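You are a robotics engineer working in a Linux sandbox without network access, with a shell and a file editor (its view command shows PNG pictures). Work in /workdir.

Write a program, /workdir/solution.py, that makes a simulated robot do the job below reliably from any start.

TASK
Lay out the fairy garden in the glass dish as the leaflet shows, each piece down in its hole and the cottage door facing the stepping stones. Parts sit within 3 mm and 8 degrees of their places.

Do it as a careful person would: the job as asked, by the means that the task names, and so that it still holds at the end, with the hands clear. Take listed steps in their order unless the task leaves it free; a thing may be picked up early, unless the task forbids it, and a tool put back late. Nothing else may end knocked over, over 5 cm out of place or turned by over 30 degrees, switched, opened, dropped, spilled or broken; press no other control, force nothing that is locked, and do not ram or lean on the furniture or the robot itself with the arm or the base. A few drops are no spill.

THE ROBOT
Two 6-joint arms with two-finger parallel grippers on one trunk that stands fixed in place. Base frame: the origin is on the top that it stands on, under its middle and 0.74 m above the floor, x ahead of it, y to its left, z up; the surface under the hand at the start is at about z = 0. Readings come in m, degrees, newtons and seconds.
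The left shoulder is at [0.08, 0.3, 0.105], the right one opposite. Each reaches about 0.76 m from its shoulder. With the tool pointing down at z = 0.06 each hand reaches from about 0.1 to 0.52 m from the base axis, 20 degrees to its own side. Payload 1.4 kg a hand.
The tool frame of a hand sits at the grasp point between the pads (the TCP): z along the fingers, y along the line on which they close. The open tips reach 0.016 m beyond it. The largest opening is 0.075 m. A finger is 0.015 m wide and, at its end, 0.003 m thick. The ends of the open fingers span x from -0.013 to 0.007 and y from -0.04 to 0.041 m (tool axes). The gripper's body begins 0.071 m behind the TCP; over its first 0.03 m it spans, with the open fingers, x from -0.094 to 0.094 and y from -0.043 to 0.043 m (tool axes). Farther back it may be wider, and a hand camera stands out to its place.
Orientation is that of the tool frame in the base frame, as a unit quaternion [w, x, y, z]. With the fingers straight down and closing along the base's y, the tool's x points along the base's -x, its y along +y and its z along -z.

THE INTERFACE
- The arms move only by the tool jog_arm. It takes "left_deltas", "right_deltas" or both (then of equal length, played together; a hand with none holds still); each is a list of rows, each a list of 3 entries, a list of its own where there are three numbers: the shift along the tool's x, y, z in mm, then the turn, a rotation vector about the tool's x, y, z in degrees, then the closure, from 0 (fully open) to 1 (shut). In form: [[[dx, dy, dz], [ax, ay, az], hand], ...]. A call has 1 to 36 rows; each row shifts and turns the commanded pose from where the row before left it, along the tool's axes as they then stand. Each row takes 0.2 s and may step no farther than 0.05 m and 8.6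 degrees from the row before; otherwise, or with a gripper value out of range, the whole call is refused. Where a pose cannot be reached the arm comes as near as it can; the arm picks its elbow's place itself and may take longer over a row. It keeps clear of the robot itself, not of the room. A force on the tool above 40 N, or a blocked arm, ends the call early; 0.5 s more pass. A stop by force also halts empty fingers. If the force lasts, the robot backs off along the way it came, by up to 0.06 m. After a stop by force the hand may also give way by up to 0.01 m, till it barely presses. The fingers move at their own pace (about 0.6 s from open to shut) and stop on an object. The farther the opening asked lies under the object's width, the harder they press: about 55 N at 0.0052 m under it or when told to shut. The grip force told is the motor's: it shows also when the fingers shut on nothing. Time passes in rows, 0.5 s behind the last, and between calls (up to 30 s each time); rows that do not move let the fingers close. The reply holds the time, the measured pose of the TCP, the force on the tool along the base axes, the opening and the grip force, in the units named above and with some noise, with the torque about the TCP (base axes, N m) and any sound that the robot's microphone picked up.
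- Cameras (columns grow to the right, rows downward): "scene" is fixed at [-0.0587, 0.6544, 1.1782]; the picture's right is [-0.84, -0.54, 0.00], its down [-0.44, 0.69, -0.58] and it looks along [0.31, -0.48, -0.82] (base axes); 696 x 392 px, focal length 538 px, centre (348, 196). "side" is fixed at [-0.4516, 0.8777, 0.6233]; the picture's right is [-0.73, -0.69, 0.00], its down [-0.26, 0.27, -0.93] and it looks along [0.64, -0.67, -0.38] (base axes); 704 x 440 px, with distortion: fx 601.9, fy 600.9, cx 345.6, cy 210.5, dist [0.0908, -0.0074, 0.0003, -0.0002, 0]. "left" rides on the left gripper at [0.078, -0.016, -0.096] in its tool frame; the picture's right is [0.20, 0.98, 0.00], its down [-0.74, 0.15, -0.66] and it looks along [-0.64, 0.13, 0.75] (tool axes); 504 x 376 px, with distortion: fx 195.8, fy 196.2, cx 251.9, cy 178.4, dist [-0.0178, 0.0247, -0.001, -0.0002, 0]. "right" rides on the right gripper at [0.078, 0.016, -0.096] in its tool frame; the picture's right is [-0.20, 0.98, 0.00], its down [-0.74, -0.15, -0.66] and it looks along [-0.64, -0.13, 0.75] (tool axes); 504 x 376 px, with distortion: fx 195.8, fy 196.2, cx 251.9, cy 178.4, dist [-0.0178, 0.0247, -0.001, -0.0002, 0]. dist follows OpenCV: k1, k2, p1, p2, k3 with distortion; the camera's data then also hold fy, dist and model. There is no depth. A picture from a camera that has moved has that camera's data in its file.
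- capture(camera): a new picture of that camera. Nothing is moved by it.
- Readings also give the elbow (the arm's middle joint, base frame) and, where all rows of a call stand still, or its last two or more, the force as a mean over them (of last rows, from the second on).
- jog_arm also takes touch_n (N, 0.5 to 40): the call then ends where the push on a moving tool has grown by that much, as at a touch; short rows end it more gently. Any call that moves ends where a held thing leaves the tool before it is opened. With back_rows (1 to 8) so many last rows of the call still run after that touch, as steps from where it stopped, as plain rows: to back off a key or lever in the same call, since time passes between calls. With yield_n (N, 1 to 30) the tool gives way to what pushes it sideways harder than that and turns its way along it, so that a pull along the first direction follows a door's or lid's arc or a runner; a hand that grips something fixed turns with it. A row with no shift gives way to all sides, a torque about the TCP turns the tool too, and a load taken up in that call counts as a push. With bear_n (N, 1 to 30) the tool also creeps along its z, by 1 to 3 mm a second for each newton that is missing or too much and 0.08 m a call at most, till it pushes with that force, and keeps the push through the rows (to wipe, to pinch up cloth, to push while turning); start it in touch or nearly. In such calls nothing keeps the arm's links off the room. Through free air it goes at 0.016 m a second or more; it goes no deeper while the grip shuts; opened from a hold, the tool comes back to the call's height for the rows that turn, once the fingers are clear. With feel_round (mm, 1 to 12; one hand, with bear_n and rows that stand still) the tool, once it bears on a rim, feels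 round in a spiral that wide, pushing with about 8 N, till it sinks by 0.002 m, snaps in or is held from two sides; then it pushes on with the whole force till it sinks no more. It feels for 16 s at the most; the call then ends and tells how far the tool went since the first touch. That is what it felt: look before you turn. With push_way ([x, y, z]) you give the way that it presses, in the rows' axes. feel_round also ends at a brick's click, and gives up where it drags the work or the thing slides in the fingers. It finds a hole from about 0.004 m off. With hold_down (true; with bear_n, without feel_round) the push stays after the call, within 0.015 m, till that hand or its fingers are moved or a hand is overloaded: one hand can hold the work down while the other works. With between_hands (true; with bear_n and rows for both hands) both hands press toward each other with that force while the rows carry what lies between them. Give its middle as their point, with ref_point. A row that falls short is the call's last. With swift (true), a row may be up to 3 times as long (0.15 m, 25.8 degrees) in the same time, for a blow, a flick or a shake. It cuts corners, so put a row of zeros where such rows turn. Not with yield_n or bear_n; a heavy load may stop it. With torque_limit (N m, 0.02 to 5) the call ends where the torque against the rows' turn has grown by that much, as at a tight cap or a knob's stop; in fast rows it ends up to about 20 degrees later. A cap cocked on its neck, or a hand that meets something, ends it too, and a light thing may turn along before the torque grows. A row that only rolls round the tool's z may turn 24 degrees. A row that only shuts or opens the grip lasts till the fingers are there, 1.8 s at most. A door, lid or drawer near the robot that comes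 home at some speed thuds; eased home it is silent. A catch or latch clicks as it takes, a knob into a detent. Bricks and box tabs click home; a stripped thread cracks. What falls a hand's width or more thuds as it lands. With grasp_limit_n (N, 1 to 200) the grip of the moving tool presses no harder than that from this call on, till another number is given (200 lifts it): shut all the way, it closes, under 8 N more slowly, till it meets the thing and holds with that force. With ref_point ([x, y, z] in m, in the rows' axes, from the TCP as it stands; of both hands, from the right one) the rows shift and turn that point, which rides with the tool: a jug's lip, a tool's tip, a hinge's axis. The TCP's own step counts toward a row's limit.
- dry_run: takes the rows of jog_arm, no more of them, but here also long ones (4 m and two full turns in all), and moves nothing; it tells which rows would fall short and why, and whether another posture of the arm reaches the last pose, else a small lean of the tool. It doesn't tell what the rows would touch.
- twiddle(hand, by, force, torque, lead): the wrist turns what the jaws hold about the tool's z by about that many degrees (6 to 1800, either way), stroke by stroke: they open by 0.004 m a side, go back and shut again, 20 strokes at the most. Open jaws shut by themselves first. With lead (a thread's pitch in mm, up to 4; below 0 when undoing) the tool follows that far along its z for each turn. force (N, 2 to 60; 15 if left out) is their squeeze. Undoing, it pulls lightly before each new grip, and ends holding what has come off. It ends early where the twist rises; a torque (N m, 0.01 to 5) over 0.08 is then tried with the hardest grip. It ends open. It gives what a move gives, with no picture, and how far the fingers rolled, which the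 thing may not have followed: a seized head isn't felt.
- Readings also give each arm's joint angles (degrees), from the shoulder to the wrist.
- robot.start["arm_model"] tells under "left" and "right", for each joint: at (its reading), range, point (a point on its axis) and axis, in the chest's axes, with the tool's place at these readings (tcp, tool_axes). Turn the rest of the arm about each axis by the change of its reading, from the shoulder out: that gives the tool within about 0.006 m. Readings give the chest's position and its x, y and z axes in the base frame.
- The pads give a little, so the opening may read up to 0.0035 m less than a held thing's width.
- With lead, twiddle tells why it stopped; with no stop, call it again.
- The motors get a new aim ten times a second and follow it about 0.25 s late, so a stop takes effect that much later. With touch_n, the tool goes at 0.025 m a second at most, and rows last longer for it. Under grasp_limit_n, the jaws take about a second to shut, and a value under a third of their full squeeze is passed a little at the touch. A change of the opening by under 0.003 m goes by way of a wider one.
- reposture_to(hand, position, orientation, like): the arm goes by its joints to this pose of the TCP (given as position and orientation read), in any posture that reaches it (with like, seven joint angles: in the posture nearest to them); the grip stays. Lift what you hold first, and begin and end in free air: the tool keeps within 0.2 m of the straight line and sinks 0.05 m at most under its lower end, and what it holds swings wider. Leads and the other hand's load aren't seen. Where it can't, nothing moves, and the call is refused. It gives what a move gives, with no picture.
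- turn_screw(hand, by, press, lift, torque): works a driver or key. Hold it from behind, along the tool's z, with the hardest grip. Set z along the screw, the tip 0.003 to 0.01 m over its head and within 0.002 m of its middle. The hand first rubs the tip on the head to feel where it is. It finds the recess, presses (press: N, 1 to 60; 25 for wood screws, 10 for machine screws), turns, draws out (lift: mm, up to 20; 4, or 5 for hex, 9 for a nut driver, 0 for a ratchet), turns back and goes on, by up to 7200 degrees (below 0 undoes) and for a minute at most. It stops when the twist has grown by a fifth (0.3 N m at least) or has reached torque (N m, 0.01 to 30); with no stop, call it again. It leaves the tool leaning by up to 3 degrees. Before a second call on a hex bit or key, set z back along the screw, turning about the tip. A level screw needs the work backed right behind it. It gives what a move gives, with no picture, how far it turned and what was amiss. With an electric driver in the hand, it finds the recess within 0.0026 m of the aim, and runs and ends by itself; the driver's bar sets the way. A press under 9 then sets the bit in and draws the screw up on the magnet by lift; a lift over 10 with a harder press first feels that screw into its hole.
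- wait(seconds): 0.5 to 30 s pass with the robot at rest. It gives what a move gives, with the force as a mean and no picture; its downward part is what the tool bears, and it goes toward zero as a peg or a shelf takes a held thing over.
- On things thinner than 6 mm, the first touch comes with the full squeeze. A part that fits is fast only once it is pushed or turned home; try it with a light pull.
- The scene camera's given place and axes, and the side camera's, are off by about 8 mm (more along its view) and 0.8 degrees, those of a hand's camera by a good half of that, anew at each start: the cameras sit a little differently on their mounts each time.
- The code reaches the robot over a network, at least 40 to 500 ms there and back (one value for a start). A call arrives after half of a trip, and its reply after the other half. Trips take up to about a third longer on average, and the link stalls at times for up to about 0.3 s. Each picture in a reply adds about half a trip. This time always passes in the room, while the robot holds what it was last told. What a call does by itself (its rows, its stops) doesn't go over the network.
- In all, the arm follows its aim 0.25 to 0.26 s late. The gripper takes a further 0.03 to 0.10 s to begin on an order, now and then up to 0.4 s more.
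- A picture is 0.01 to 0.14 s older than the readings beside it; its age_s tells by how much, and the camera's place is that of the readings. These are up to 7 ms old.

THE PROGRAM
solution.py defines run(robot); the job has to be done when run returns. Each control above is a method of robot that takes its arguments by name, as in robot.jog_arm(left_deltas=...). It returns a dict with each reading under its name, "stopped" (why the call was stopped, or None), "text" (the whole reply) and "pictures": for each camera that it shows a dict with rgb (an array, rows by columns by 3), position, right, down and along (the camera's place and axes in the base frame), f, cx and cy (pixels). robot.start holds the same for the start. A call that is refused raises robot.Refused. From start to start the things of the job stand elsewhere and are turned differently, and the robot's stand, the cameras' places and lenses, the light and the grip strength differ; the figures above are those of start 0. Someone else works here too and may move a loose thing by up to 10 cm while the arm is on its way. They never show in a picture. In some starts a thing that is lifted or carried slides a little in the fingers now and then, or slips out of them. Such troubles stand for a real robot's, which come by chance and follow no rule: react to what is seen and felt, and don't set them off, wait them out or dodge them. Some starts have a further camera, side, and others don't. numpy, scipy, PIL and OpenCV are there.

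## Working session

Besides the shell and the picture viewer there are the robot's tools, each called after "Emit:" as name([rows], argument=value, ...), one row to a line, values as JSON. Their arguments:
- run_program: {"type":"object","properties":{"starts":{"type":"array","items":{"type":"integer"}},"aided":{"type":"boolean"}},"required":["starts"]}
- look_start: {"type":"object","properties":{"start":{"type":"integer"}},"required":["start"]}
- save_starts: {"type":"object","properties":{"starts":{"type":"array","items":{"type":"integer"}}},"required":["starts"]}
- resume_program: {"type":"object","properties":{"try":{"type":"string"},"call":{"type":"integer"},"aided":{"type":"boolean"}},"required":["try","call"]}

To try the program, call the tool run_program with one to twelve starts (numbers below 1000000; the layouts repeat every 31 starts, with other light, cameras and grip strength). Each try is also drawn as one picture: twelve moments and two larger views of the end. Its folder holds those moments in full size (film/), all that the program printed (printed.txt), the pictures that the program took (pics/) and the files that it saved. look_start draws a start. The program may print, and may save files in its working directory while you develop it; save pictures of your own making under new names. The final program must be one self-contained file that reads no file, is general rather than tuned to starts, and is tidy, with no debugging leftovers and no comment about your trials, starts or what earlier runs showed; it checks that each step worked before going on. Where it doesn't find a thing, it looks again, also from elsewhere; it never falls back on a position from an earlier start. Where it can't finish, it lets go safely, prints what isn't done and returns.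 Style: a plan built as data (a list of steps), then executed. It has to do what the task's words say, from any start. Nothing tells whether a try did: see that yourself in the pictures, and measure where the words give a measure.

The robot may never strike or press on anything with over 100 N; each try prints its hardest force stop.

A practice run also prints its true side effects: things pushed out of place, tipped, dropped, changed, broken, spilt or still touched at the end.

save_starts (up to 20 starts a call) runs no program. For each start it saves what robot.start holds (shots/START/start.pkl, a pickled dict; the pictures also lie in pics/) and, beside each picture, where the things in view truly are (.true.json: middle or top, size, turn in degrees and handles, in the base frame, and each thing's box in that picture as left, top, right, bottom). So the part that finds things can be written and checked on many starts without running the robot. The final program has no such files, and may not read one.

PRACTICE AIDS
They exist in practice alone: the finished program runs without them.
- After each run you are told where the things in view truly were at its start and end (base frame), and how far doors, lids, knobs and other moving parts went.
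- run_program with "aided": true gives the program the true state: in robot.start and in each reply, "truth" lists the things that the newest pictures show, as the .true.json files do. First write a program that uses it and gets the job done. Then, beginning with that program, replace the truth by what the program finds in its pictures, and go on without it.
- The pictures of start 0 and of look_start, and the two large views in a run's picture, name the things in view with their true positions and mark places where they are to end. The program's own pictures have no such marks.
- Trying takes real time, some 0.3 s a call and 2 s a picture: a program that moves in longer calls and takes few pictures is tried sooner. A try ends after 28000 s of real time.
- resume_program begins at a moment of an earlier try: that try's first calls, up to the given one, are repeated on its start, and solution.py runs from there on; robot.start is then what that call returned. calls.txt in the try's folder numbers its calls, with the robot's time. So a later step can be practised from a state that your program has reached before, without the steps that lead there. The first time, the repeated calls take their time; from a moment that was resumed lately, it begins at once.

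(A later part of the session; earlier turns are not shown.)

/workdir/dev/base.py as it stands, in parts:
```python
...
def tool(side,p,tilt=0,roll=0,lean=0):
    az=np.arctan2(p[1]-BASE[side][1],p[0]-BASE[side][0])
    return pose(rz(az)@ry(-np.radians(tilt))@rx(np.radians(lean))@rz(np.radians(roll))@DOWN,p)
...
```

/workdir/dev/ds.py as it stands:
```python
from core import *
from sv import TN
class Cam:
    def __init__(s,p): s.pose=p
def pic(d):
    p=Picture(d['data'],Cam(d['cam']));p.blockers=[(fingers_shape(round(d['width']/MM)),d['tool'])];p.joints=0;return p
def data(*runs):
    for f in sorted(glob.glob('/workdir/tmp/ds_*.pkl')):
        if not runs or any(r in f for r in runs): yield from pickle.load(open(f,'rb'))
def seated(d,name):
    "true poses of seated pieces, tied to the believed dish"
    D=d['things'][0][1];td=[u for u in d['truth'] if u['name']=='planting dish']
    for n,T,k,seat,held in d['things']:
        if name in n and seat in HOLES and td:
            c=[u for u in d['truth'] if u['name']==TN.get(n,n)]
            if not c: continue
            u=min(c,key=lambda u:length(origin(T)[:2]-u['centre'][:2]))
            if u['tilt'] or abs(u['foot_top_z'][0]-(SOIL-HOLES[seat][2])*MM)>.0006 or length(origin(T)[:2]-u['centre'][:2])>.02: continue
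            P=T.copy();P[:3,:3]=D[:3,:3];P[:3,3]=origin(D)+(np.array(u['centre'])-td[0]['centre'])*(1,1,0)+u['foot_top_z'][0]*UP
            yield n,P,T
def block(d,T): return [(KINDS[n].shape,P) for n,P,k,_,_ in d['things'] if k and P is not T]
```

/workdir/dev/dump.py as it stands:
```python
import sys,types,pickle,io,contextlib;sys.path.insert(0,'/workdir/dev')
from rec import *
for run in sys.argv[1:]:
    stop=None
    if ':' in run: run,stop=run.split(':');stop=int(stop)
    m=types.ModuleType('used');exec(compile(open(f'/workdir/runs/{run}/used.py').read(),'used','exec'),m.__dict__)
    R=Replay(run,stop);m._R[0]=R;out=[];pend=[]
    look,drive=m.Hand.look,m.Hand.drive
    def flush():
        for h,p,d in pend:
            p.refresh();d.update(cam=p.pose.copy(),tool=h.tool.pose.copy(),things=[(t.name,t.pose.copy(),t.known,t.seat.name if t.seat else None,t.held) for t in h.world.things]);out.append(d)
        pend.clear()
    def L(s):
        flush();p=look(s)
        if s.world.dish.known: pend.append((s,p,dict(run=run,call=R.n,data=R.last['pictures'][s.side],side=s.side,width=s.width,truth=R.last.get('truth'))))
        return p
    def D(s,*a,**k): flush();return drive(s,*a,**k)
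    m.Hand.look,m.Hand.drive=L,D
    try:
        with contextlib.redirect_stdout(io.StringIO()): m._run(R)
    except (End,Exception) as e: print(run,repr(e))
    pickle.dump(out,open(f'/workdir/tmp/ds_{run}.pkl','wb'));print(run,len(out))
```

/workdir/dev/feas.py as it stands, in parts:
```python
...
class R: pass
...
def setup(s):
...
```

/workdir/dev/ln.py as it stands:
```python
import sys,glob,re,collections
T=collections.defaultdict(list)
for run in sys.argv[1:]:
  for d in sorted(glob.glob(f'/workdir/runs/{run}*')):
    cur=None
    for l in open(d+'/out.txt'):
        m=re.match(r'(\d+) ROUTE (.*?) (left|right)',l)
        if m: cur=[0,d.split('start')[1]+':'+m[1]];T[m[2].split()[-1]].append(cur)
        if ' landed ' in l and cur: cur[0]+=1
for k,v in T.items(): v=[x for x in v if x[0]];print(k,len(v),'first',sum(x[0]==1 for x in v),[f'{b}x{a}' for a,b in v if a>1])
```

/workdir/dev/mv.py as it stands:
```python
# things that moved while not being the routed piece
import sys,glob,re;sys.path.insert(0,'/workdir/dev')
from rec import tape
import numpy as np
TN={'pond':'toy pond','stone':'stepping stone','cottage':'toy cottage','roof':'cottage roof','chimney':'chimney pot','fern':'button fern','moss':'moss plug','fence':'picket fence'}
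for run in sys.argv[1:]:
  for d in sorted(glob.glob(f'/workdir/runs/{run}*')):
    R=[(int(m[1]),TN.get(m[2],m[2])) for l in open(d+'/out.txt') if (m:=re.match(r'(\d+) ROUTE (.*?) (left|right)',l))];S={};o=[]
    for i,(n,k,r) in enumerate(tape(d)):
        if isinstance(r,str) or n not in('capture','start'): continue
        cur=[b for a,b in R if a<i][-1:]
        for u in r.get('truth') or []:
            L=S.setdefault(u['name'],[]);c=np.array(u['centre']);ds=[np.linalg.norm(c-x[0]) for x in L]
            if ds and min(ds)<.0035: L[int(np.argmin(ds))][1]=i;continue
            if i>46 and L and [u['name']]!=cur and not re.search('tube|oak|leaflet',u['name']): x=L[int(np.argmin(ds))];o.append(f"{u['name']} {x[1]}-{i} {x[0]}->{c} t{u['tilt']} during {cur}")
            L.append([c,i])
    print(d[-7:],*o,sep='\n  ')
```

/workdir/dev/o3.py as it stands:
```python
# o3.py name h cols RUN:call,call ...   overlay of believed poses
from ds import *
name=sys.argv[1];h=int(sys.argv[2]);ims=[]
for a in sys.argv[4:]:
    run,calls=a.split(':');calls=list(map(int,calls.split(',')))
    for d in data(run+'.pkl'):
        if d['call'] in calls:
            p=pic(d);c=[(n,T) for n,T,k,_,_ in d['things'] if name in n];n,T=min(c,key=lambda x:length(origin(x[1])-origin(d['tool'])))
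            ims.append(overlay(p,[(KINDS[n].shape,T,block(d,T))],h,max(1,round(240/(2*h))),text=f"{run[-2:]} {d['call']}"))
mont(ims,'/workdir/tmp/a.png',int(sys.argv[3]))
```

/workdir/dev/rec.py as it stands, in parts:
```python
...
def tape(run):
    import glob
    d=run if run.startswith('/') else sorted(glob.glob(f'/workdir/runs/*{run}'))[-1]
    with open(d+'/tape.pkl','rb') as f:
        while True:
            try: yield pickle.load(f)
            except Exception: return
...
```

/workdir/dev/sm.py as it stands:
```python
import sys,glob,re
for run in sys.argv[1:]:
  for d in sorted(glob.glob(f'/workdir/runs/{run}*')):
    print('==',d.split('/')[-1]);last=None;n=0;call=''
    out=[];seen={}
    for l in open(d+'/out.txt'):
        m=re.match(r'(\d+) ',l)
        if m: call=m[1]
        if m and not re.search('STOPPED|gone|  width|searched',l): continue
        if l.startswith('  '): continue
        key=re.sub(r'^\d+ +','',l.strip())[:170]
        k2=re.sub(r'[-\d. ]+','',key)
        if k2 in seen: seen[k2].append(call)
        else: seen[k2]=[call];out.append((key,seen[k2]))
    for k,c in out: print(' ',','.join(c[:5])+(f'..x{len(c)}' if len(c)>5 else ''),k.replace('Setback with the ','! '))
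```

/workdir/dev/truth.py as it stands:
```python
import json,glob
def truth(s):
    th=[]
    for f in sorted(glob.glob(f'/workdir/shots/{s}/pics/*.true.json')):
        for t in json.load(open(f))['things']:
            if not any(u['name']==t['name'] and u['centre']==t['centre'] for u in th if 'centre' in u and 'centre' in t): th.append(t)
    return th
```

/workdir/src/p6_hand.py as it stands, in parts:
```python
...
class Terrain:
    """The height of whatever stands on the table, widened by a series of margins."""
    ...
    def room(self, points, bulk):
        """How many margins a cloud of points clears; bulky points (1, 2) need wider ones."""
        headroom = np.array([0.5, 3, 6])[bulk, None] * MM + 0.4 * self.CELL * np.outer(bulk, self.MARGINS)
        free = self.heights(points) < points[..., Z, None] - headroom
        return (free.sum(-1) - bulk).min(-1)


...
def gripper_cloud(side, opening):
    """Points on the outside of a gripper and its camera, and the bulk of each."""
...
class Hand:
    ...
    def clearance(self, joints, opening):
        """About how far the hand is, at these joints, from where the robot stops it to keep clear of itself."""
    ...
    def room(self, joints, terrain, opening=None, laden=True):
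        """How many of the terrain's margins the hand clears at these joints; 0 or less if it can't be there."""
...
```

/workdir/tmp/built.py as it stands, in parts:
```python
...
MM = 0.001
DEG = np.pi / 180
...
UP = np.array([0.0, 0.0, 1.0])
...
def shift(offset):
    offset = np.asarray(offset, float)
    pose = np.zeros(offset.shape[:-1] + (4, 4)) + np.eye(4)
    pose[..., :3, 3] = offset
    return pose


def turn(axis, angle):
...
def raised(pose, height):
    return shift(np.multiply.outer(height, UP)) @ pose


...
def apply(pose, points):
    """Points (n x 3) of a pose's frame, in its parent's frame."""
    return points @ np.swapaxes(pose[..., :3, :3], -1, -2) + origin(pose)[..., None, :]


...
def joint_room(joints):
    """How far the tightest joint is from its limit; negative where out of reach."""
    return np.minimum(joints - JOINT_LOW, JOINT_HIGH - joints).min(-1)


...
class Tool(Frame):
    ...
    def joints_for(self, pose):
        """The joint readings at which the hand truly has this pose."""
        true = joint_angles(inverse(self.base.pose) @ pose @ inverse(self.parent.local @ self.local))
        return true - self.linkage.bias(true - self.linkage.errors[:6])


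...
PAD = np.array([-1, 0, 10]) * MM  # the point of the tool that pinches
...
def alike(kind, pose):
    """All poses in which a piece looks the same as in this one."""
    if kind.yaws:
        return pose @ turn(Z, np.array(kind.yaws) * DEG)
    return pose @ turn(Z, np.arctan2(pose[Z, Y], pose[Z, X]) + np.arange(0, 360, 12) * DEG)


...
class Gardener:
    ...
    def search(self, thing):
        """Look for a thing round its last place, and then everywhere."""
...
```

Emit:
run_program(starts=[1,2,5,6,8,9,10,26], aided=true)

```text
start 1: the program ran to its end; ended at 1037 s after 657 calls; force stops 0; side effects: none; picture: runs/020_start1/film.png
truly, at the start (base frame, m): planting dish middle [0.131, 0.536, 0.028], turned 171.0 degrees; stepping stone middle [0.299, 0.845, 0.008], turned 161.0 degrees; stepping stone middle [0.244, 0.795, 0.008], turned 65.0 degrees; toy pond middle [0.341, 0.72, 0.008], turned 174.0 degrees; moss plug middle [0.365, 0.879, 0.018], turned 84.0 degrees; toy cottage middle [0.275, 0.382, 0.021], turned 149.0 degrees; button fern middle [0.333, 0.644, 0.041], turned 117.0 degrees; button fern middle [0.198, 0.702, 0.041], turned -78.0 degrees; red toadstool middle [0.124, 0.193, 0.023], turned -50.0 degrees; red toadstool middle [0.373, 0.134, 0.023], turned -71.0 degrees; yellow toadstool middle [0.219, 0.15, 0.021], turned 5.0 degrees; picket fence middle [0.245, 0.089, 0.03], turned -17.0 degrees; picket fence middle [0.235, 0.056, 0.03], turned -17.0 degrees; cottage roof middle [0.34, 0.298, 0.021], turned -173.0 degrees; chimney pot middle [0.161, -0.027, 0.01], turned 26.0 degrees; glass tube middle [0.345, -0.223, 0.066], turned -90.0 degrees
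truly, at the end (base frame, m): planting dish middle [0.131, 0.536, 0.028], turned 171.0 degrees; stepping stone middle [0.14, 0.574, 0.052], turned -19.0 degrees; stepping stone middle [0.127, 0.536, 0.052], turned 42.0 degrees; toy pond middle [0.058, 0.572, 0.052], turned 126.0 degrees; moss plug middle [0.231, 0.546, 0.058], turned 165.0 degrees; toy cottage middle [0.123, 0.487, 0.063], turned 171.0 degrees; button fern middle [0.216, 0.469, 0.075], turned -132.0 degrees; button fern middle [0.03, 0.499, 0.075], turned -75.0 degrees; red toadstool middle [0.182, 0.564, 0.059], turned 33.0 degrees; red toadstool middle [0.176, 0.515, 0.059], turned -1.0 degrees; yellow toadstool middle [0.081, 0.525, 0.059], turned 137.0 degrees; picket fence middle [0.086, 0.619, 0.059], turned 171.0 degrees; picket fence middle [0.204, 0.6, 0.059], turned 171.0 degrees; cottage roof middle [0.124, 0.486, 0.097], turned -9.0 degrees; chimney pot middle [0.124, 0.487, 0.116], turned -136.0 degrees; stand base middle [0.235, -0.42, 0.012], turned -90.0 degrees

start 2: the program ran to its end; ended at 1544 s after 1250 calls; force stops 0; side effects: fg stone0 on the floor; picture: runs/020_start2/film.png
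truly, at the start (base frame, m): planting dish middle [0.275, -0.015, 0.028], turned -83.0 degrees; stepping stone middle [0.559, 0.302, 0.008], turned -120.0 degrees; stepping stone middle [0.435, -0.044, 0.008], turned 176.0 degrees; toy pond middle [0.359, 0.191, 0.008], turned 169.0 degrees; moss plug middle [0.259, 0.303, 0.018], turned 130.0 degrees; toy cottage middle [0.193, -0.45, 0.021], turned 100.0 degrees; button fern middle [0.286, 0.369, 0.041], turned 177.0 degrees; button fern middle [0.411, 0.296, 0.041], turned 151.0 degrees; red toadstool middle [0.574, -0.326, 0.023], turned -133.0 degrees; red toadstool middle [0.468, -0.458, 0.023], turned -177.0 degrees; yellow toadstool middle [0.217, -0.314, 0.023], turned -165.0 degrees; picket fence middle [0.405, -0.33, 0.03], turned 0.0 degrees; picket fence middle [0.405, -0.365, 0.03], turned 0.0 degrees; cottage roof middle [0.079, -0.091, 0.021], turned 100.0 degrees; chimney pot middle [0.282, -0.304, 0.01], turned 131.0 degrees; ornament holder middle [0.405, -0.28, 0.01], turned -90.0 degrees
truly, at the end (base frame, m): planting dish middle [0.275, -0.015, 0.028], turned -83.0 degrees; stepping stone middle [0.275, -0.019, 0.052], turned -63.0 degrees; toy pond middle [0.261, -0.096, 0.052], turned -116.0 degrees; moss plug middle [0.238, 0.077, 0.058], turned 48.0 degrees; toy cottage middle [0.325, -0.008, 0.063], turned -83.0 degrees; button fern middle [0.315, 0.086, 0.075], turned 134.0 degrees; button fern middle [0.338, -0.103, 0.075], turned 103.0 degrees; red toadstool middle [0.284, 0.034, 0.059], turned 150.0 degrees; red toadstool middle [0.233, 0.026, 0.059], turned -99.0 degrees; yellow toadstool middle [0.299, -0.06, 0.059], turned 114.0 degrees; picket fence middle [0.193, 0.037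, 0.059], turned 97.0 degrees; picket fence middle [0.208, -0.082, 0.059], turned 97.0 degrees; cottage roof middle [0.324, -0.008, 0.097], turned 97.0 degrees; glass tube middle [0.395, -0.497, 0.066], turned -90.0 degrees; oak upright middle [0.265, -0.585, 0.064], turned -90.0 degrees; glass tube middle [0.395, -0.541, 0.066], turned -90.0 degrees
CRASH

start 5: the program ran to its end; ended at 848 s after 737 calls; force stops 0; side effects: none; picture: runs/020_start5/film.png
truly, at the start (base frame, m): planting dish middle [0.255, 0.1, 0.028], turned -90.0 degrees; stepping stone middle [0.148, 0.336, 0.008], turned -147.0 degrees; stepping stone middle [0.255, 0.44, 0.008], turned -58.0 degrees; toy pond middle [0.406, 0.207, 0.008], turned 178.0 degrees; moss plug middle [0.156, 0.453, 0.018], turned 169.0 degrees; toy cottage middle [0.115, 0.158, 0.021], turned 71.0 degrees; button fern middle [0.396, 0.112, 0.041], turned -63.0 degrees; button fern middle [0.347, 0.406, 0.041], turned -38.0 degrees; red toadstool middle [0.172, -0.124, 0.023], turned -51.0 degrees; red toadstool middle [0.186, -0.227, 0.023], turned 180.0 degrees; yellow toadstool middle [0.408, 0.04, 0.023], turned 110.0 degrees; picket fence middle [0.282, -0.227, 0.03], turned -30.0 degrees; picket fence middle [0.264, -0.257, 0.03], turned -30.0 degrees; cottage roof middle [0.033, -0.12, 0.021], turned -130.0 degrees; chimney pot middle [0.108, -0.37, 0.01], turned 49.0 degrees; glass tube middle [0.345, -0.397, 0.066], turned -90.0 degrees
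truly, at the end (base frame, m): planting dish middle [0.255, 0.1, 0.028], turned -90.0 degrees; stepping stone middle [0.255, 0.096, 0.052], turned -131.0 degrees; stepping stone middle [0.214, 0.103, 0.052], turned -158.0 degrees; toy pond middle [0.23, 0.022, 0.052], turned 38.0 degrees; moss plug middle [0.229, 0.195, 0.058], turned 153.0 degrees; toy cottage middle [0.305, 0.1, 0.063], turned -90.0 degrees; button fern middle [0.306, 0.005, 0.075], turned -17.0 degrees; button fern middle [0.306, 0.194, 0.075], turned -79.0 degrees; red toadstool middle [0.269, 0.147, 0.059], turned -2.0 degrees; red toadstool middle [0.219, 0.145, 0.059], turned -99.0 degrees; yellow toadstool middle [0.273, 0.052, 0.059], turned 134.0 degrees; picket fence middle [0.181, 0.161, 0.059], turned 90.0 degrees; picket fence middle [0.18, 0.041, 0.059], turned -90.0 degrees; cottage roof middle [0.304, 0.099, 0.097], turned 91.0 degrees; chimney pot middle [0.108, -0.37, 0.01], turned 49.0 degrees; glass tube middle [0.345, -0.397, 0.066], turned -90.0 degrees

start 6: the program ran to its end; ended at 718 s after 534 calls; force stops 0; side effects: none; picture: runs/020_start6/film.png
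truly, at the start (base frame, m): planting dish middle [0.305, 0.1, 0.028], turned -90.0 degrees; stepping stone middle [0.365, 0.288, 0.008], turned -4.0 degrees; stepping stone middle [0.431, 0.374, 0.008], turned 52.0 degrees; toy pond middle [0.269, 0.371, 0.008], turned 161.0 degrees; moss plug middle [0.174, 0.385, 0.018], turned -38.0 degrees; toy cottage middle [0.155, 0.061, 0.021], turned 16.0 degrees; button fern middle [0.513, 0.413, 0.041], turned 31.0 degrees; button fern middle [0.316, 0.48, 0.041], turned -142.0 degrees; red toadstool middle [0.271, -0.297, 0.023], turned 5.0 degrees; red toadstool middle [0.111, -0.177, 0.023], turned 41.0 degrees; yellow toadstool middle [0.32, -0.381, 0.023], turned -164.0 degrees; picket fence middle [0.401, -0.249, 0.03], turned 1.0 degrees; picket fence middle [0.401, -0.284, 0.03], turned 1.0 degrees; cottage roof middle [0.213, -0.322, 0.021], turned -101.0 degrees; chimney pot middle [0.443, 0.005, 0.01], turned -143.0 degrees; glass tube middle [0.395, -0.397, 0.066], turned -90.0 degrees
truly, at the end (base frame, m): planting dish middle [0.305, 0.1, 0.028], turned -90.0 degrees; stepping stone middle [0.304, 0.096, 0.052], turned -99.0 degrees; stepping stone middle [0.264, 0.103, 0.052], turned 134.0 degrees; toy pond middle [0.279, 0.022, 0.052], turned 106.0 degrees; moss plug middle [0.279, 0.195, 0.058], turned -49.0 degrees; toy cottage middle [0.354, 0.099, 0.063], turned -90.0 degrees; button fern middle [0.356, 0.005, 0.075], turned -28.0 degrees; button fern middle [0.357, 0.195, 0.075], turned 158.0 degrees; red toadstool middle [0.269, 0.146, 0.059], turned 173.0 degrees; red toadstool middle [0.319, 0.147, 0.059], turned 114.0 degrees; yellow toadstool middle [0.323, 0.052, 0.059], turned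 -107.0 degrees; picket fence middle [0.23, 0.162, 0.059], turned 90.0 degrees; picket fence middle [0.231, 0.042, 0.059], turned 90.0 degrees; cottage roof middle [0.354, 0.099, 0.097], turned 90.0 degrees; chimney pot middle [0.354, 0.099, 0.116], turned 167.0 degrees; oak upright middle [0.265, -0.485, 0.064], turned -90.0 degrees

start 8: the program ran to its end; ended at 777 s after 594 calls; force stops 0; side effects: none; picture: runs/020_start8/film.png
truly, at the start (base frame, m): planting dish middle [0.258, -0.038, 0.028], turned -9.0 degrees; stepping stone middle [0.438, 0.232, 0.008], turned -12.0 degrees; stepping stone middle [0.281, 0.187, 0.008], turned 96.0 degrees; toy pond middle [0.299, 0.123, 0.008], turned 132.0 degrees; moss plug middle [0.055, 0.134, 0.018], turned -162.0 degrees; toy cottage middle [0.23, -0.355, 0.021], turned 91.0 degrees; button fern middle [0.395, 0.153, 0.041], turned 79.0 degrees; button fern middle [0.172, 0.268, 0.041], turned 97.0 degrees; red toadstool middle [0.485, -0.476, 0.023], turned 179.0 degrees; red toadstool middle [0.197, -0.233, 0.023], turned -90.0 degrees; yellow toadstool middle [0.521, -0.369, 0.023], turned -115.0 degrees; picket fence middle [0.386, -0.395, 0.03], turned -1.0 degrees; picket fence middle [0.385, -0.43, 0.03], turned -1.0 degrees; cottage roof middle [0.296, -0.519, 0.021], turned -88.0 degrees; chimney pot middle [0.303, -0.209, 0.01], turned -131.0 degrees; ornament holder middle [0.386, -0.345, 0.01], turned -91.0 degrees
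truly, at the end (base frame, m): planting dish middle [0.258, -0.038, 0.028], turned -9.0 degrees; stepping stone middle [0.261, -0.039, 0.052], turned -102.0 degrees; stepping stone middle [0.248, -0.077, 0.052], turned 35.0 degrees; toy pond middle [0.331, -0.076, 0.052], turned -72.0 degrees; moss plug middle [0.16, -0.048, 0.058], turned 93.0 degrees; toy cottage middle [0.266, 0.012, 0.063], turned -9.0 degrees; button fern middle [0.36, -0.001, 0.075], turned 23.0 degrees; button fern middle [0.172, 0.028, 0.075], turned -59.0 degrees; red toadstool middle [0.207, -0.068, 0.059], turned -108.0 degrees; red toadstool middle [0.213, -0.018, 0.059], turned 60.0 degrees; yellow toadstool middle [0.308, -0.028, 0.059], turned -46.0 degrees; picket fence middle [0.186, -0.103, 0.059], turned 171.0 degrees; picket fence middle [0.304, -0.122, 0.059], turned 171.0 degrees; cottage roof middle [0.266, 0.011, 0.097], turned -10.0 degrees; chimney pot middle [0.265, 0.011, 0.116], turned -112.0 degrees; ornament holder middle [0.386, -0.345, 0.01], turned -91.0 degrees

start 9: the program ran to its end; ended at 805 s after 598 calls; force stops 0; side effects: none; picture: runs/020_start9/film.png
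truly, at the start (base frame, m): planting dish middle [0.261, -0.081, 0.028], turned 89.0 degrees; stepping stone middle [0.151, 0.162, 0.008], turned -155.0 degrees; stepping stone middle [0.239, 0.136, 0.008], turned 160.0 degrees; toy pond middle [0.139, 0.224, 0.008], turned -33.0 degrees; moss plug middle [0.421, 0.065, 0.018], turned 87.0 degrees; toy cottage middle [0.101, -0.469, 0.021], turned 44.0 degrees; button fern middle [0.403, 0.162, 0.041], turned 38.0 degrees; button fern middle [0.265, 0.292, 0.041], turned 80.0 degrees; red toadstool middle [0.195, -0.371, 0.023], turned -82.0 degrees; red toadstool middle [0.317, -0.281, 0.023], turned -48.0 degrees; yellow toadstool middle [0.201, -0.525, 0.023], turned 85.0 degrees; picket fence middle [0.392, -0.41, 0.03], turned 12.0 degrees; picket fence middle [0.399, -0.444, 0.03], turned 12.0 degrees; cottage roof middle [0.251, -0.451, 0.021], turned -132.0 degrees; chimney pot middle [0.219, -0.257, 0.01], turned -90.0 degrees; ornament holder middle [0.381, -0.361, 0.01], turned -78.0 degrees
truly, at the end (base frame, m): planting dish middle [0.261, -0.081, 0.028], turned 89.0 degrees; stepping stone middle [0.261, -0.077, 0.052], turned -83.0 degrees; stepping stone middle [0.302, -0.085, 0.052], turned 7.0 degrees; toy pond middle [0.287, -0.004, 0.052], turned -77.0 degrees; moss plug middle [0.284, -0.177, 0.058], turned 106.0 degrees; toy cottage middle [0.21, -0.08, 0.063], turned 89.0 degrees; button fern middle [0.207, -0.174, 0.075], turned 173.0 degrees; button fern middle [0.211, 0.015, 0.075], turned 114.0 degrees; red toadstool middle [0.246, -0.128, 0.059], turned -71.0 degrees; red toadstool middle [0.295, -0.128, 0.059], turned -21.0 degrees; yellow toadstool middle [0.244, -0.033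, 0.059], turned -39.0 degrees; picket fence middle [0.338, -0.025, 0.059], turned 89.0 degrees; picket fence middle [0.334, -0.145, 0.059], turned 89.0 degrees; cottage roof middle [0.21, -0.081, 0.097], turned -91.0 degrees; chimney pot middle [0.21, -0.081, 0.116], turned 49.0 degrees; ornament holder middle [0.381, -0.361, 0.01], turned -78.0 degrees

start 10: the program ran to its end; ended at 909 s after 588 calls; force stops 0; side effects: none; picture: runs/020_start10/film.png
truly, at the start (base frame, m): planting dish middle [0.307, 0.005, 0.028], turned -174.0 degrees; stepping stone middle [0.377, 0.148, 0.008], turned 111.0 degrees; stepping stone middle [0.15, 0.199, 0.008], turned -123.0 degrees; toy pond middle [0.216, 0.203, 0.008], turned 138.0 degrees; moss plug middle [0.39, 0.204, 0.018], turned 160.0 degrees; toy cottage middle [0.54, -0.423, 0.021], turned -11.0 degrees; button fern middle [0.264, 0.342, 0.041], turned 180.0 degrees; button fern middle [0.344, 0.276, 0.041], turned -161.0 degrees; red toadstool middle [0.195, -0.132, 0.023], turned -97.0 degrees; red toadstool middle [0.214, -0.349, 0.023], turned -68.0 degrees; yellow toadstool middle [0.193, -0.424, 0.023], turned -45.0 degrees; picket fence middle [0.315, -0.284, 0.03], turned -28.0 degrees; picket fence middle [0.299, -0.315, 0.03], turned -28.0 degrees; cottage roof middle [0.114, -0.136, 0.021], turned 112.0 degrees; chimney pot middle [0.222, -0.173, 0.01], turned 146.0 degrees; ornament holder middle [0.339, -0.24, 0.01], turned -118.0 degrees
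truly, at the end (base frame, m): planting dish middle [0.307, 0.005, 0.028], turned -174.0 degrees; stepping stone middle [0.302, 0.004, 0.052], turned -20.0 degrees; stepping stone middle [0.304, 0.045, 0.052], turned 171.0 degrees; toy pond middle [0.225, 0.021, 0.052], turned 118.0 degrees; moss plug middle [0.399, 0.04, 0.058], turned 163.0 degrees; toy cottage middle [0.312, -0.046, 0.063], turned -174.0 degrees; button fern middle [0.406, -0.037, 0.075], turned 128.0 degrees; button fern middle [0.218, -0.057, 0.075], turned 67.0 degrees; red toadstool middle [0.348, 0.046, 0.059], turned -65.0 degrees; red toadstool middle [0.356, -0.004, 0.059], turned 27.0 degrees; yellow toadstool middle [0.261, -0.019, 0.059], turned 164.0 degrees; picket fence middle [0.36, 0.086, 0.059], turned 6.0 degrees; picket fence middle [0.241, 0.072, 0.059], turned 6.0 degrees; cottage roof middle [0.312, -0.046, 0.097], turned -174.0 degrees; chimney pot middle [0.312, -0.047, 0.116], turned -131.0 degrees; glass tube middle [0.395, -0.497, 0.066], turned -90.0 degrees

start 26: the program ran to its end; ended at 741 s after 573 calls; force stops 0; side effects: none; picture: runs/020_start26/film.png
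truly, at the start (base frame, m): planting dish middle [0.287, 0.09, 0.028], turned 90.0 degrees; stepping stone middle [0.46, 0.342, 0.008], turned -101.0 degrees; stepping stone middle [0.323, 0.398, 0.008], turned -160.0 degrees; toy pond middle [0.232, 0.346, 0.008], turned 105.0 degrees; moss plug middle [0.434, 0.272, 0.018], turned -175.0 degrees; toy cottage middle [0.18, -0.348, 0.021], turned -21.0 degrees; button fern middle [0.304, 0.506, 0.041], turned -45.0 degrees; button fern middle [0.114, 0.474, 0.041], turned -145.0 degrees; red toadstool middle [0.432, 0.11, 0.023], turned 44.0 degrees; red toadstool middle [0.05, -0.086, 0.023], turned -79.0 degrees; yellow toadstool middle [0.271, -0.109, 0.023], turned 103.0 degrees; picket fence middle [0.435, -0.222, 0.03], turned 6.0 degrees; picket fence middle [0.439, -0.257, 0.03], turned 6.0 degrees; cottage roof middle [0.562, -0.3, 0.021], turned -5.0 degrees; chimney pot middle [0.33, -0.178, 0.01], turned 66.0 degrees; glass tube middle [0.395, -0.397, 0.066], turned -90.0 degrees
truly, at the end (base frame, m): planting dish middle [0.287, 0.09, 0.028], turned 90.0 degrees; stepping stone middle [0.327, 0.087, 0.052], turned 174.0 degrees; stepping stone middle [0.287, 0.094, 0.052], turned 124.0 degrees; toy pond middle [0.313, 0.167, 0.052], turned 69.0 degrees; moss plug middle [0.313, -0.007, 0.058], turned 152.0 degrees; toy cottage middle [0.237, 0.091, 0.063], turned 89.0 degrees; button fern middle [0.235, 0.185, 0.075], turned -53.0 degrees; button fern middle [0.235, -0.004, 0.075], turned 80.0 degrees; red toadstool middle [0.323, 0.044, 0.059], turned 104.0 degrees; red toadstool middle [0.273, 0.042, 0.059], turned -17.0 degrees; yellow toadstool middle [0.27, 0.138, 0.059], turned -29.0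 degrees; picket fence middle [0.363, 0.147, 0.059], turned 90.0 degrees; picket fence middle [0.363, 0.028, 0.059], turned 90.0 degrees; cottage roof middle [0.238, 0.09, 0.097], turned -91.0 degrees; chimney pot middle [0.239, 0.091, 0.116], turned 110.0 degrees; oak upright middle [0.265, -0.485, 0.064], turned -90.0 degrees
```

```bash
cd /workdir/dev; python sm.py 020 | cut -c1-190; python ln.py 020; python mv.py 020 | cut -c1-170
```

```text
== 020_start1
  70,70 Setback: the pond can't be set down the way it is held.
  113,132 Setback: the stone is not where it was.
  113,132 Looking for the stone.
  129,148 searched stone True | err [ 1.9 -0.4 -0.5] tilt 0/0 foot 0.0
  562,623 Looking for the fern.
  578,639 searched fern True | err [ 3.1 -1.7 -1.0] tilt 1/0 foot 0.034
  654 Not done: the cottage is not in its place (cottage).
  654 Not done: the fern is not in its place (right fern).
  654 real 1281 cpu 81 MB 344
== 020_start10
  585 real 1160 cpu 70 MB 345
== 020_start2
  130,130 Setback: the stone can't be set down the way it is held.
  145,219,293,367,441..x21 Looking for the stone.
  219,293,367,441,515..x20 searched stone False | err [125.0 509.0 -44.5] tilt 0/0 foot 0.044
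  219,293,367,441,515..x20 Setback: the stone is nowhere to be seen.
  1246 Traceback (most recent call last):
  1246 RuntimeError: cap
  1246 real 2191 cpu 216 MB 381
== 020_start26
  514,514 Setback: the fence can't be set down the way it is held.
  570 real 1026 cpu 66 MB 346
== 020_start5
  108,119,245,245 Setback: the left hand finds no free way.
  306,310,310,316,317..x36 Setback: the right hand finds no free way.
  734 Not done: the chimney is not in its place (roof peg).
  734 real 1153 cpu 105 MB 346
== 020_start6
  170 Setback: the right hand would come too near the robot.
  531 real 986 cpu 65 MB 346
== 020_start8
  96,96 Setback: the stone can't be set down the way it is held.
  437,437 Setback: the fern can't be set down the way it is held.
  591 real 1069 cpu 65 MB 346
== 020_start9
  307 Setback: the yellow toadstool is not where it was.
  307 Looking for the yellow toadstool.
  323 searched yellow toadstool True | err [-1.4 -5.5 -0.1] tilt 74/77 foot -0.011
  595 real 1086 cpu 72 MB 346
pond 9 first 9 []
stone 19 first 19 []
cottage 12 first 10 ['26:139x7', '9:143x4']
roof 11 first 11 []
chimney 7 first 5 ['10:256x3', '9:251x4']
toadstool 25 first 23 ['2:778x6', '6:287x2']
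fern 17 first 16 ['8:403x3']
moss 8 first 8 []
fence 18 first 16 ['10:484x4', '2:983x2']
_start1
start10
_start2
start26
_start5
_start6
_start8
_start9
```

```bash
cd /workdir/dev; ./lg 020_start2 113 146 'find' 190; ./lg 020_start8 82 125 'find|hover|sight|down' 190;  ./lg 020_start1 58 100 'find|hover|sight|down' 190
```

```text
115 verify 0.90 True [0.4 0 0 -0.5 0 -0.5] | err [0.4 0.5 -1.0] tilt 0/0 foot 044
115 ROUTE stone left cost 3.6 tilt 15 width 24 gate stone [0.8 55.6 46.1 65.9 -1.4 -11.5]
120 sight stone 0.73 [0 0 0 -0.4 0.1 0] | err [5.0 0.1 -0.5] tilt 0/0 foot 0
121 hover 0 [0.2 -0.9 -0.0] [0.1 0.2 0.3]
122 sight stone 0.66 [0 0 0 -0.1 0 -0.0] | err [4.9 0.1 -0.5] tilt 0/0 foot 0
125 hover 2 [0.5 1.0 1.4] [-0.1 -0.2 0]
128 down [-0.1 -0.3 0 1.7 1.0 2.7] | err [4.9 0.1 -0.5] tilt 0/0 foot 0
130 held 22.40 [0 -0.1 0 -1.8 0 -2.1] | err [4.9 0.2 -0.5] tilt 0/0 foot 0
Setback: the stone can't be set down the way it is held.
134 watch [63.2 nan] [0.6 -3.0 0 -0.9 0.3 0.5] | err [4.8 2.6 -0.5] tilt 3/0 foot 033
135 hover 0 [-0.7 -0.6 -1.4] [0.2 0.2 0.2]
136 watch [65.3 nan] [0.2 -0.6 0 -0.4 0.1 0.6] | err [6.4 2.0 -1.2] tilt 1/3 foot 008
137 hover 0 [0 -0.4 1.7] [0.2 -0.2 -0.0]
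141 landed 0 12.9 of 0 [0.1 -0.1 0.1 -1.0 -0.1 12.9] [-0.1 -0.6 1.4] | err [6.0 1.1 -1.4] tilt 0/4 foot -0.013
145 verify 07 False | err [125.0 509.0 -44.5] tilt 0/0 foot 044
Looking for the stone.
82 verify 0.90 True [0.1 0 -0.1 -0.2 -0.5 -0.3] | err [0.2 1.3 -0.3] tilt 0/0 foot 044
85 verify 0.80 True [0 0 0 -0.1 -0.5 -0.2] | err [0.2 1.1 -0.1] tilt 0/0 foot 044
85 ROUTE stone left cost 0.7 tilt 5 width 24 door stone [-8.1 40.9 73.8 68.1 2.8 -10.4]
96 held 22.60 [0 0.5 0 -0.7 0 -2.3] | err [-0.6 4.7 -1.5] tilt 0/1 foot 001
100 watch [57.8 nan] [0 -1.4 0 -0.7 -0.2 -0.5] | err [0.4 4.5 -0.8] tilt 2/1 foot 03
102 watch [66.9 nan] [-0.3 -0.8 0 -0.3 0.2 -0.1] | err [0.2 4.8 -0.7] tilt 1/2 foot 006
105 landed 0 1.4 of 0 [0 0.6 0.3 -0.7 1.6 1.4] [2.6 -0.3 6.6] | err [1.6 3.4 -1.9] tilt 1/2 foot 0
109 verify 0.79 False | err [0.3 6.3 -0.5] tilt 0/0 foot 0
109 ROUTE stone left cost 0.7 tilt 5 width 24 door stone [-5.8 38.6 77.7 65.9 4.7 -32.3]
119 held 22.60 [0 0.3 0 -1.0 0 -1.6] | err [0.3 4.4 -0.5] tilt 0/0 foot 0
123 watch [66.1 74.0] [-0.4 -2.3 0 -1.3 0.3 -0.5] | err [1.3 1.1 -1.6] tilt 3/1 foot 087
125 watch [72.9 70.1] [-0.1 -0.4 0 -0.1 0.1 0.1] | err [1.3 0.9 -1.4] tilt 0/2 foot 057
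58 stands fence 0.43 [-0.5 -1.3 -0.0]
58 stands fence 0.48 [0.3 -0.5 -0.0]
58 ROUTE pond left cost 6.7 tilt 20 width 44 pond [52.8 56.5 44.5 71.3 -17.5 -54.5]
70 held 42.00 [0 0 0 -1.4 0 -0.9] | err [2.8 -1.0 0] tilt 0/1 foot 0
74 watch [53.5 nan] [-0.5 0.1 0 0.4 1.0 0.4] | err [3.3 -0.8 -0.4] tilt 1/1 foot 036
76 watch [56.7 nan] [0.1 -0.1 0 -0.1 0 0.1] | err [3.8 -0.1 -1.1] tilt 0/1 foot 007
79 landed 0 0.8 of 0 [-0.5 -0.2 0.2 0 -0.1 0.7] [0.5 -0.1 9.1] | err [3.0 -1.0 -0.7] tilt 1/1 foot 0
83 verify 0.61 False | err [3.0 -1.7 0] tilt 0/0 foot 0
83 ROUTE pond left cost 0.9 tilt 0 width 44 pond [34.8 33.3 85.6 64.8 -0.8 -52.9]
93 held 42.00 [0 -0.2 0 -0.7 0 -0.5] | err [2.9 -1.8 0] tilt 0/0 foot 0
97 watch [72.4 76.6] [-0.2 -0.8 0 -0.1 0.4 0.2] | err [-0.2 1.0 0.1] tilt 0/1 foot 076
99 watch [75.4 70.9] [-0.1 -0.1 0 -0.1 0 0.3] | err [0.9 1.7 -1.7] tilt 0/1 foot 055
```

```bash
cd /workdir/dev; python - <<'E'
import glob,re,numpy as np
V=[];H=[]
for f in glob.glob('../runs/020*/out.txt')+glob.glob('../runs/018*/out.txt'):
    for l in open(f):
        m=re.search(r' down \[([^\]]*)\]',l)
        if m: V.append(list(map(float,m[1].split())))
V=np.array(V);print(len(V),np.percentile(V[:,5],[0,2,10,25,50,75,90,98,100]),np.percentile(np.hypot(V[:,3],V[:,4]),[50,90,98,100]))
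from rec import tape
for run,a,b in(('020_start2',125,130),('020_start8',92,96)):
  for i,(n,k,r) in enumerate(tape(run)):
    if a<=i<=b and n=='jog_arm': print(i,np.round(np.sum([x[0] for x in k['left_deltas']],0),1),r['left_position'],r['left_joint angles'])
    if i>b: break
E
./lg 020_start8 437 440;./lg 020_start8 424 437 | grep ROUTE; ./lg 020_start26 500 520 'hover|sight'; ./lg 020_start5 297 322 'sight|hover' 260
```

```text
239 [-1.9   -0.8   -0.7   -0.5    0.     0.5    0.82   1.724  3.4  ] [0.82462113 1.47648231 1.90126435 2.38537209]
125 [ 0.7  1.1 -0.2] [0.558, 0.3015, 0.0241] [-0.7, 55.3, 0.0, 45.5, 66.9, 91.5, 11.5]
126 [0.9 0.1 4.4] [0.5584, 0.3014, 0.0224] [-0.7, 55.2, 0.0, 46.1, 66.3, 91.4, 11.5]
127 [0.7 0.  3. ] [0.5585, 0.3016, 0.0204] [-0.7, 55.2, 0.0, 46.6, 65.8, 91.4, 11.5]
128 [0.3 0.  1.5] [0.5569, 0.3015, 0.0159] [-0.7, 55.1, 0.0, 47.8, 65.1, 91.4, 11.5]
129 [-1.5 -0.1 -6. ] [0.5576, 0.3017, 0.0164] [-0.7, 55.0, 0.0, 47.8, 64.9, 91.6, 11.5]
130 [0. 0. 0.] [0.5575, 0.3022, 0.0161] [-0.8, 55.1, 0.0, 47.7, 65.0, 91.5, 11.5]
92 [-0.4  0.2  7.4] [0.4382, 0.2293, 0.0219] [8.2, 40.1, 0.0, 74.5, 67.9, 87.2, 10.2]
93 [-0.1  0.   2.1] [0.4379, 0.2283, 0.0201] [8.3, 40.1, 0.0, 74.8, 67.5, 87.2, 10.3]
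94 [-0.1  0.   1.5] [0.4375, 0.2288, 0.0185] [8.3, 40.2, 0.0, 75.2, 67.1, 87.2, 10.3]
95 [-0.2 -0.6 -5.7] [0.4383, 0.2282, 0.0171] [8.3, 40.1, 0.0, 75.5, 66.6, 87.1, 10.3]
96 [0. 0. 0.] [0.4371, 0.2288, 0.017] [8.3, 40.1, 0.0, 75.6, 66.7, 87.2, 10.3]
437 shifted fern 117.32 1.00 [-10.1 8.1 0.5 -3.4 -5.3 -4.2]
437 watch [45.4 93.6] [1.4 12.8 0 6.3 -1.3 3.7] | err [2.5 2.7 -4.6] tilt 13/7 foot 055
Setback: the fern can't be set down the way it is held.
440 watch [25.0 nan] [0 0 0 0 0 0] | err [-0.1 1.2 -3.6] tilt 1/19 foot 026
500 verify 0.65 True [-0.1 -0.1 -0.1 -0.3 -0.6 0.8] | err [-0.3 -0.2 0.4] tilt 0/0 foot 04
500 ROUTE fence right cost 22.4 tilt 30 width 4 right fence [12.5 11.8 112.5 28.5 3.8 4.5]
508 down [0.1 -0.3 0.2 0.2 0.5 1.6] | err [2.3 1.1 -0.4] tilt 0/0 foot 011
510 held 3.40 [0 -0.5 0 -1.4 0 -1.2] | err [2.3 0.9 -0.4] tilt 0/0 foot 011
514 shifted fence 23.50 1.00 [6.1 0.9 0.8 -0.4 0.4 -7.9]
514 watch [46.1 82.9] [-1.1 -6.0 -0.2 3.6 0.5 7.0] | err [-0.7 0.1 -7.7] tilt 7/1 foot 07
Setback: the fence can't be set down the way it is held.
517 watch [36.5 84.0] [0.6 -0.3 -0.7 -0.2 -0.1 0.1] | err [-1.5 -0.1 -7.8] tilt 1/6 foot 057
519 watch [39.5 82.2] [0.2 -0.1 -0.2 0 0 -0.1] | err [-2.0 0.1 -7.0] tilt 0/6 foot 031
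297 DRY right hand would fall short: row 30 (row 30: the arm would meet the robot's body; short by 019 m and 3.0 degrees; no clear posture reaches the last pose from here)
298 DRY right hand would fall short: row 26 (row 26: the arm would meet the robot's body; short by 032 m and 3.0 degrees; no clear posture reaches the last pose from here)
299 DRY right hand would fall short: row 27 (row 27: the arm would meet the robot's body; short by 025 m and 3.0 degrees; no clear posture reaches the last pose from here)
301 DRY right hand would fall short: row 25, 26, 27, 28 (row 25: the arm would meet the robot's body; short by 009 m and 4.0 degrees; no clear posture reaches the last pose from here)
302 DRY right hand would fall short: row 30 (row 30: the arm would meet the robot's body; short by 021 m and 3.0 degrees; no clear posture reaches the last pose from here)
303 DRY right hand would fall short: row 32 (row 32: the arm would meet the robot's body; short by 02 m and 3.0 degrees; no clear posture reaches the last pose from here)
304 DRY right hand would fall short: row 25 (row 25: the arm would meet the robot's body; short by 02 m and 8.0 degrees; no clear posture reaches the last pose from here)
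305 DRY right hand would fall short: row 27 (row 27: the arm would meet the robot's body; short by 032 m and 3.0 degrees; no clear posture reaches the last pose from here)
306 DRY right hand would fall short: row 28 (row 28: the arm would meet the robot's body; short by 025 m and 3.0 degrees; no clear posture reaches the last pose from here)
Setback: the right hand finds no free way.
306 ROUTE chimney right cost 16.1 tilt 20 width 14 roof peg [-24.2 -14.1 148.1 62.1 9.9 -27.8]
307 DRY right hand would fall short: row 23, 24 (row 23: the arm would meet the robot's body; short by 006 m and 2.0 degrees; no clear posture reaches the last pose from here)
308 DRY right hand would fall short: row 27 (row 27: the arm would meet the robot's body; short by 03 m and 4.0 degrees; no clear posture reaches the last pose from here)
309 DRY right hand would fall short: row 29 (row 29: the arm would meet the robot's body; short by 027 m and 4.0 degrees; no clear posture reaches the last pose from here)
310 DRY right hand would fall short: row 30 (row 30: the arm would meet the robot's body; short by 024 m and 4.0 degrees; no clear posture reaches the last pose from here)
Setback: the right hand finds no free way.
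310 ROUTE chimney right cost 32.1 tilt 20 width 14 roof peg [-17.0 -17.2 150.1 62.4 11.3 -32.5]
Setback: the right hand finds no free way.
310 ROUTE chimney right cost 40.8 tilt 30 width 14 roof peg [-20.4 -1.8 144.9 63.1 12.4 -22.6]
311 DRY right hand would fall short: row 31 (row 31: the arm would meet the robot's body; short by 024 m and 4.0 degrees; no clear posture reaches the last pose from here)
312 DRY right hand would fall short: row 23, 24, 25 (row 23: the arm would meet the robot's body; short by 004 m and 1.0 degrees; no clear posture reaches the last pose from here)
313 DRY right hand would fall short: row 24, 25 (row 24: the arm would meet the robot's body; short by 009 m and 3.0 degrees; no clear posture reaches the last pose from here)
314 DRY right hand would fall short: row 25, 26 (row 25: the arm would meet the robot's body; short by 004 m and 1.0 degrees; no clear posture reaches the last pose from here)
315 DRY right hand would fall short: row 27 (row 27: the arm would meet the robot's body; short by 026 m and 5.0 degrees; no clear posture reaches the last pose from here)
316 DRY right hand would fall short: row 29 (row 29: the arm would meet the robot's body; short by 024 m and 4.0 degrees; no clear posture reaches the last pose from here)
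Setback: the right hand finds no free way.
316 ROUTE chimney right cost 46.8 tilt 30 width 14 roof peg [-12.3 -4.7 147.4 62.6 14.1 -26.2]
317 DRY right hand would fall short: row 29 (row 29: the arm would meet the robot's body; short by 029 m and 5.0 degrees; no clear posture reaches the last pose from here)
Setback: the right hand finds no free way.
317 ROUTE chimney right cost 54.1 tilt 20 width 14 roof peg [-24.2 -14.1 148.1 62.1 9.9 -27.8]
318 DRY right hand would fall short: row 23, 24 (row 23: the arm would meet the robot's body; short by 006 m and 2.0 degrees; no clear posture reaches the last pose from here)
319 DRY right hand would fall short: row 27 (row 27: the arm would meet the robot's body; short by 03 m and 4.0 degrees; no clear posture reaches the last pose from here)
320 DRY right hand would fall short: row 29 (row 29: the arm would meet the robot's body; short by 027 m and 4.0 degrees; no clear posture reaches the last pose from here)
321 DRY right hand would fall short: row 30 (row 30: the arm would meet the robot's body; short by 024 m and 4.0 degrees; no clear posture reaches the last pose from here)
Setback: the right hand finds no free way.
321 ROUTE chimney right cost 61.5 tilt 10 width 14 None [-29.9 -26.4 150.8 62.1 6.3 -34.7]
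322 DRY right hand would fall short: row 24, 25, 26 (row 24: the arm would meet the robot's body; short by 006 m and 2.0 degrees; no clear posture reaches the last pose from here)
```

```bash
cd /workdir/dev; (python dump.py 020_start26 020_start9 020_start10 020_start5:300 > /dev/null &) ; python dump.py 020_start1 020_start8 020_start6; cat > e4.py <<'E'
from feas import *
r,W,H=setup(5);p=[p for p in W.pieces if p.name=='chimney'][0];h=H[1];T=Terrain(W,[p]);grip=p.kind.grips[0]
pit=np.arange(-60,61,5);holds=shift(grip.height*MM*UP)@turn(Y,np.pi+pit*DEG)@shift(-PAD);P=(alike(p.kind,p.pose)[:,None]@holds).reshape(-1,4,4)
J=[h.tool.joints_for(raised(P,z)) for z in (0,.02,.04,.065)];C=np.array([h.clearance(j,.031) for j in J]).T*1000;R=np.array([joint_room(j) for j in J]).T/DEG
ok=np.flatnonzero(R[:,:2].min(1)>1)
for k in ok[np.argsort(-C[ok,:3].min(1))][:16]: print(pit[k%len(pit)],(J[0][k]/DEG).round(),C[k].round(),R[k].round(),T.room(apply(P[k],gripper_cloud('right',31)[0]),gripper_cloud('right',31)[1]))
E
python e4.py; sleep 30; python o3.py fence 70 4 020_start26:514,517,519 018_start26:526
```

```text
020_start1 135
020_start8 114
020_start6 97
25 [-16.  -8. 146.  63.  12. -26.] [-0. -0. -1.  1.] [25. 19. 13.  6.] 3
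50 [-26.  25. 131.  72.  12. -10.] [-2. -2. -2. -0.] [16. 11.  6.  0.] -2
55 [-26.  31. 129.  74.  12.  -9.] [-2. -2.  0.  1.] [14.  9.  5. -1.] -2
60 [-25.  36. 127.  76.  12.  -7.] [-2. -2.  1.  2.] [12.  8.  3. -2.] -2
60 [-17.  34. 130.  74.  16.  -9.] [ 1. -1. -3. -3.] [14.  9.  5. -1.] -2
30 [-14.  -2. 144.  64.  13. -24.] [-3. -1. -1.  2.] [24. 18. 12.  6.] 3
55 [-17.  29. 132.  73.  15. -11.] [-1. -3. -4. -3.] [15. 11.  6.  0.] -2
20 [-18. -14. 147.  63.  10. -29.] [-0. -2. -4. -1.] [25. 19. 14.  7.] 2
35 [ -4.   1. 146.  64.  16. -25.] [-4. -4. -4.  1.] [24. 18. 12.  5.] 3
40 [-35.  16. 133.  70.   8.  -9.] [-5. -5. -3.  0.] [18. 13.  8.  2.] 1
40 [ -3.   8. 144.  65.  18. -22.] [-5. -5. -3.  1.] [23. 17. 12.  5.] 2
45 [-27.  20. 133.  70.  11. -11.] [-4. -5. -4. -1.] [18. 13.  8.  2.] -2
30 [ -6.  -5. 147.  64.  15. -28.] [-4. -4. -5. -0.] [24. 18. 13.  6.] 2
45 [-34.  21. 131.  72.   8.  -8.] [-5. -5. -2.  2.] [16. 12.  7.  1.] -2
50 [-34.  27. 129.  74.   9.  -7.] [-5. -5. -1.  4.] [14. 10.  5. -1.] -2
55 [-34.  32. 127.  76.   9.  -6.] [-5. -5. -1.  5.] [12.  8.  4. -2.] -2
```

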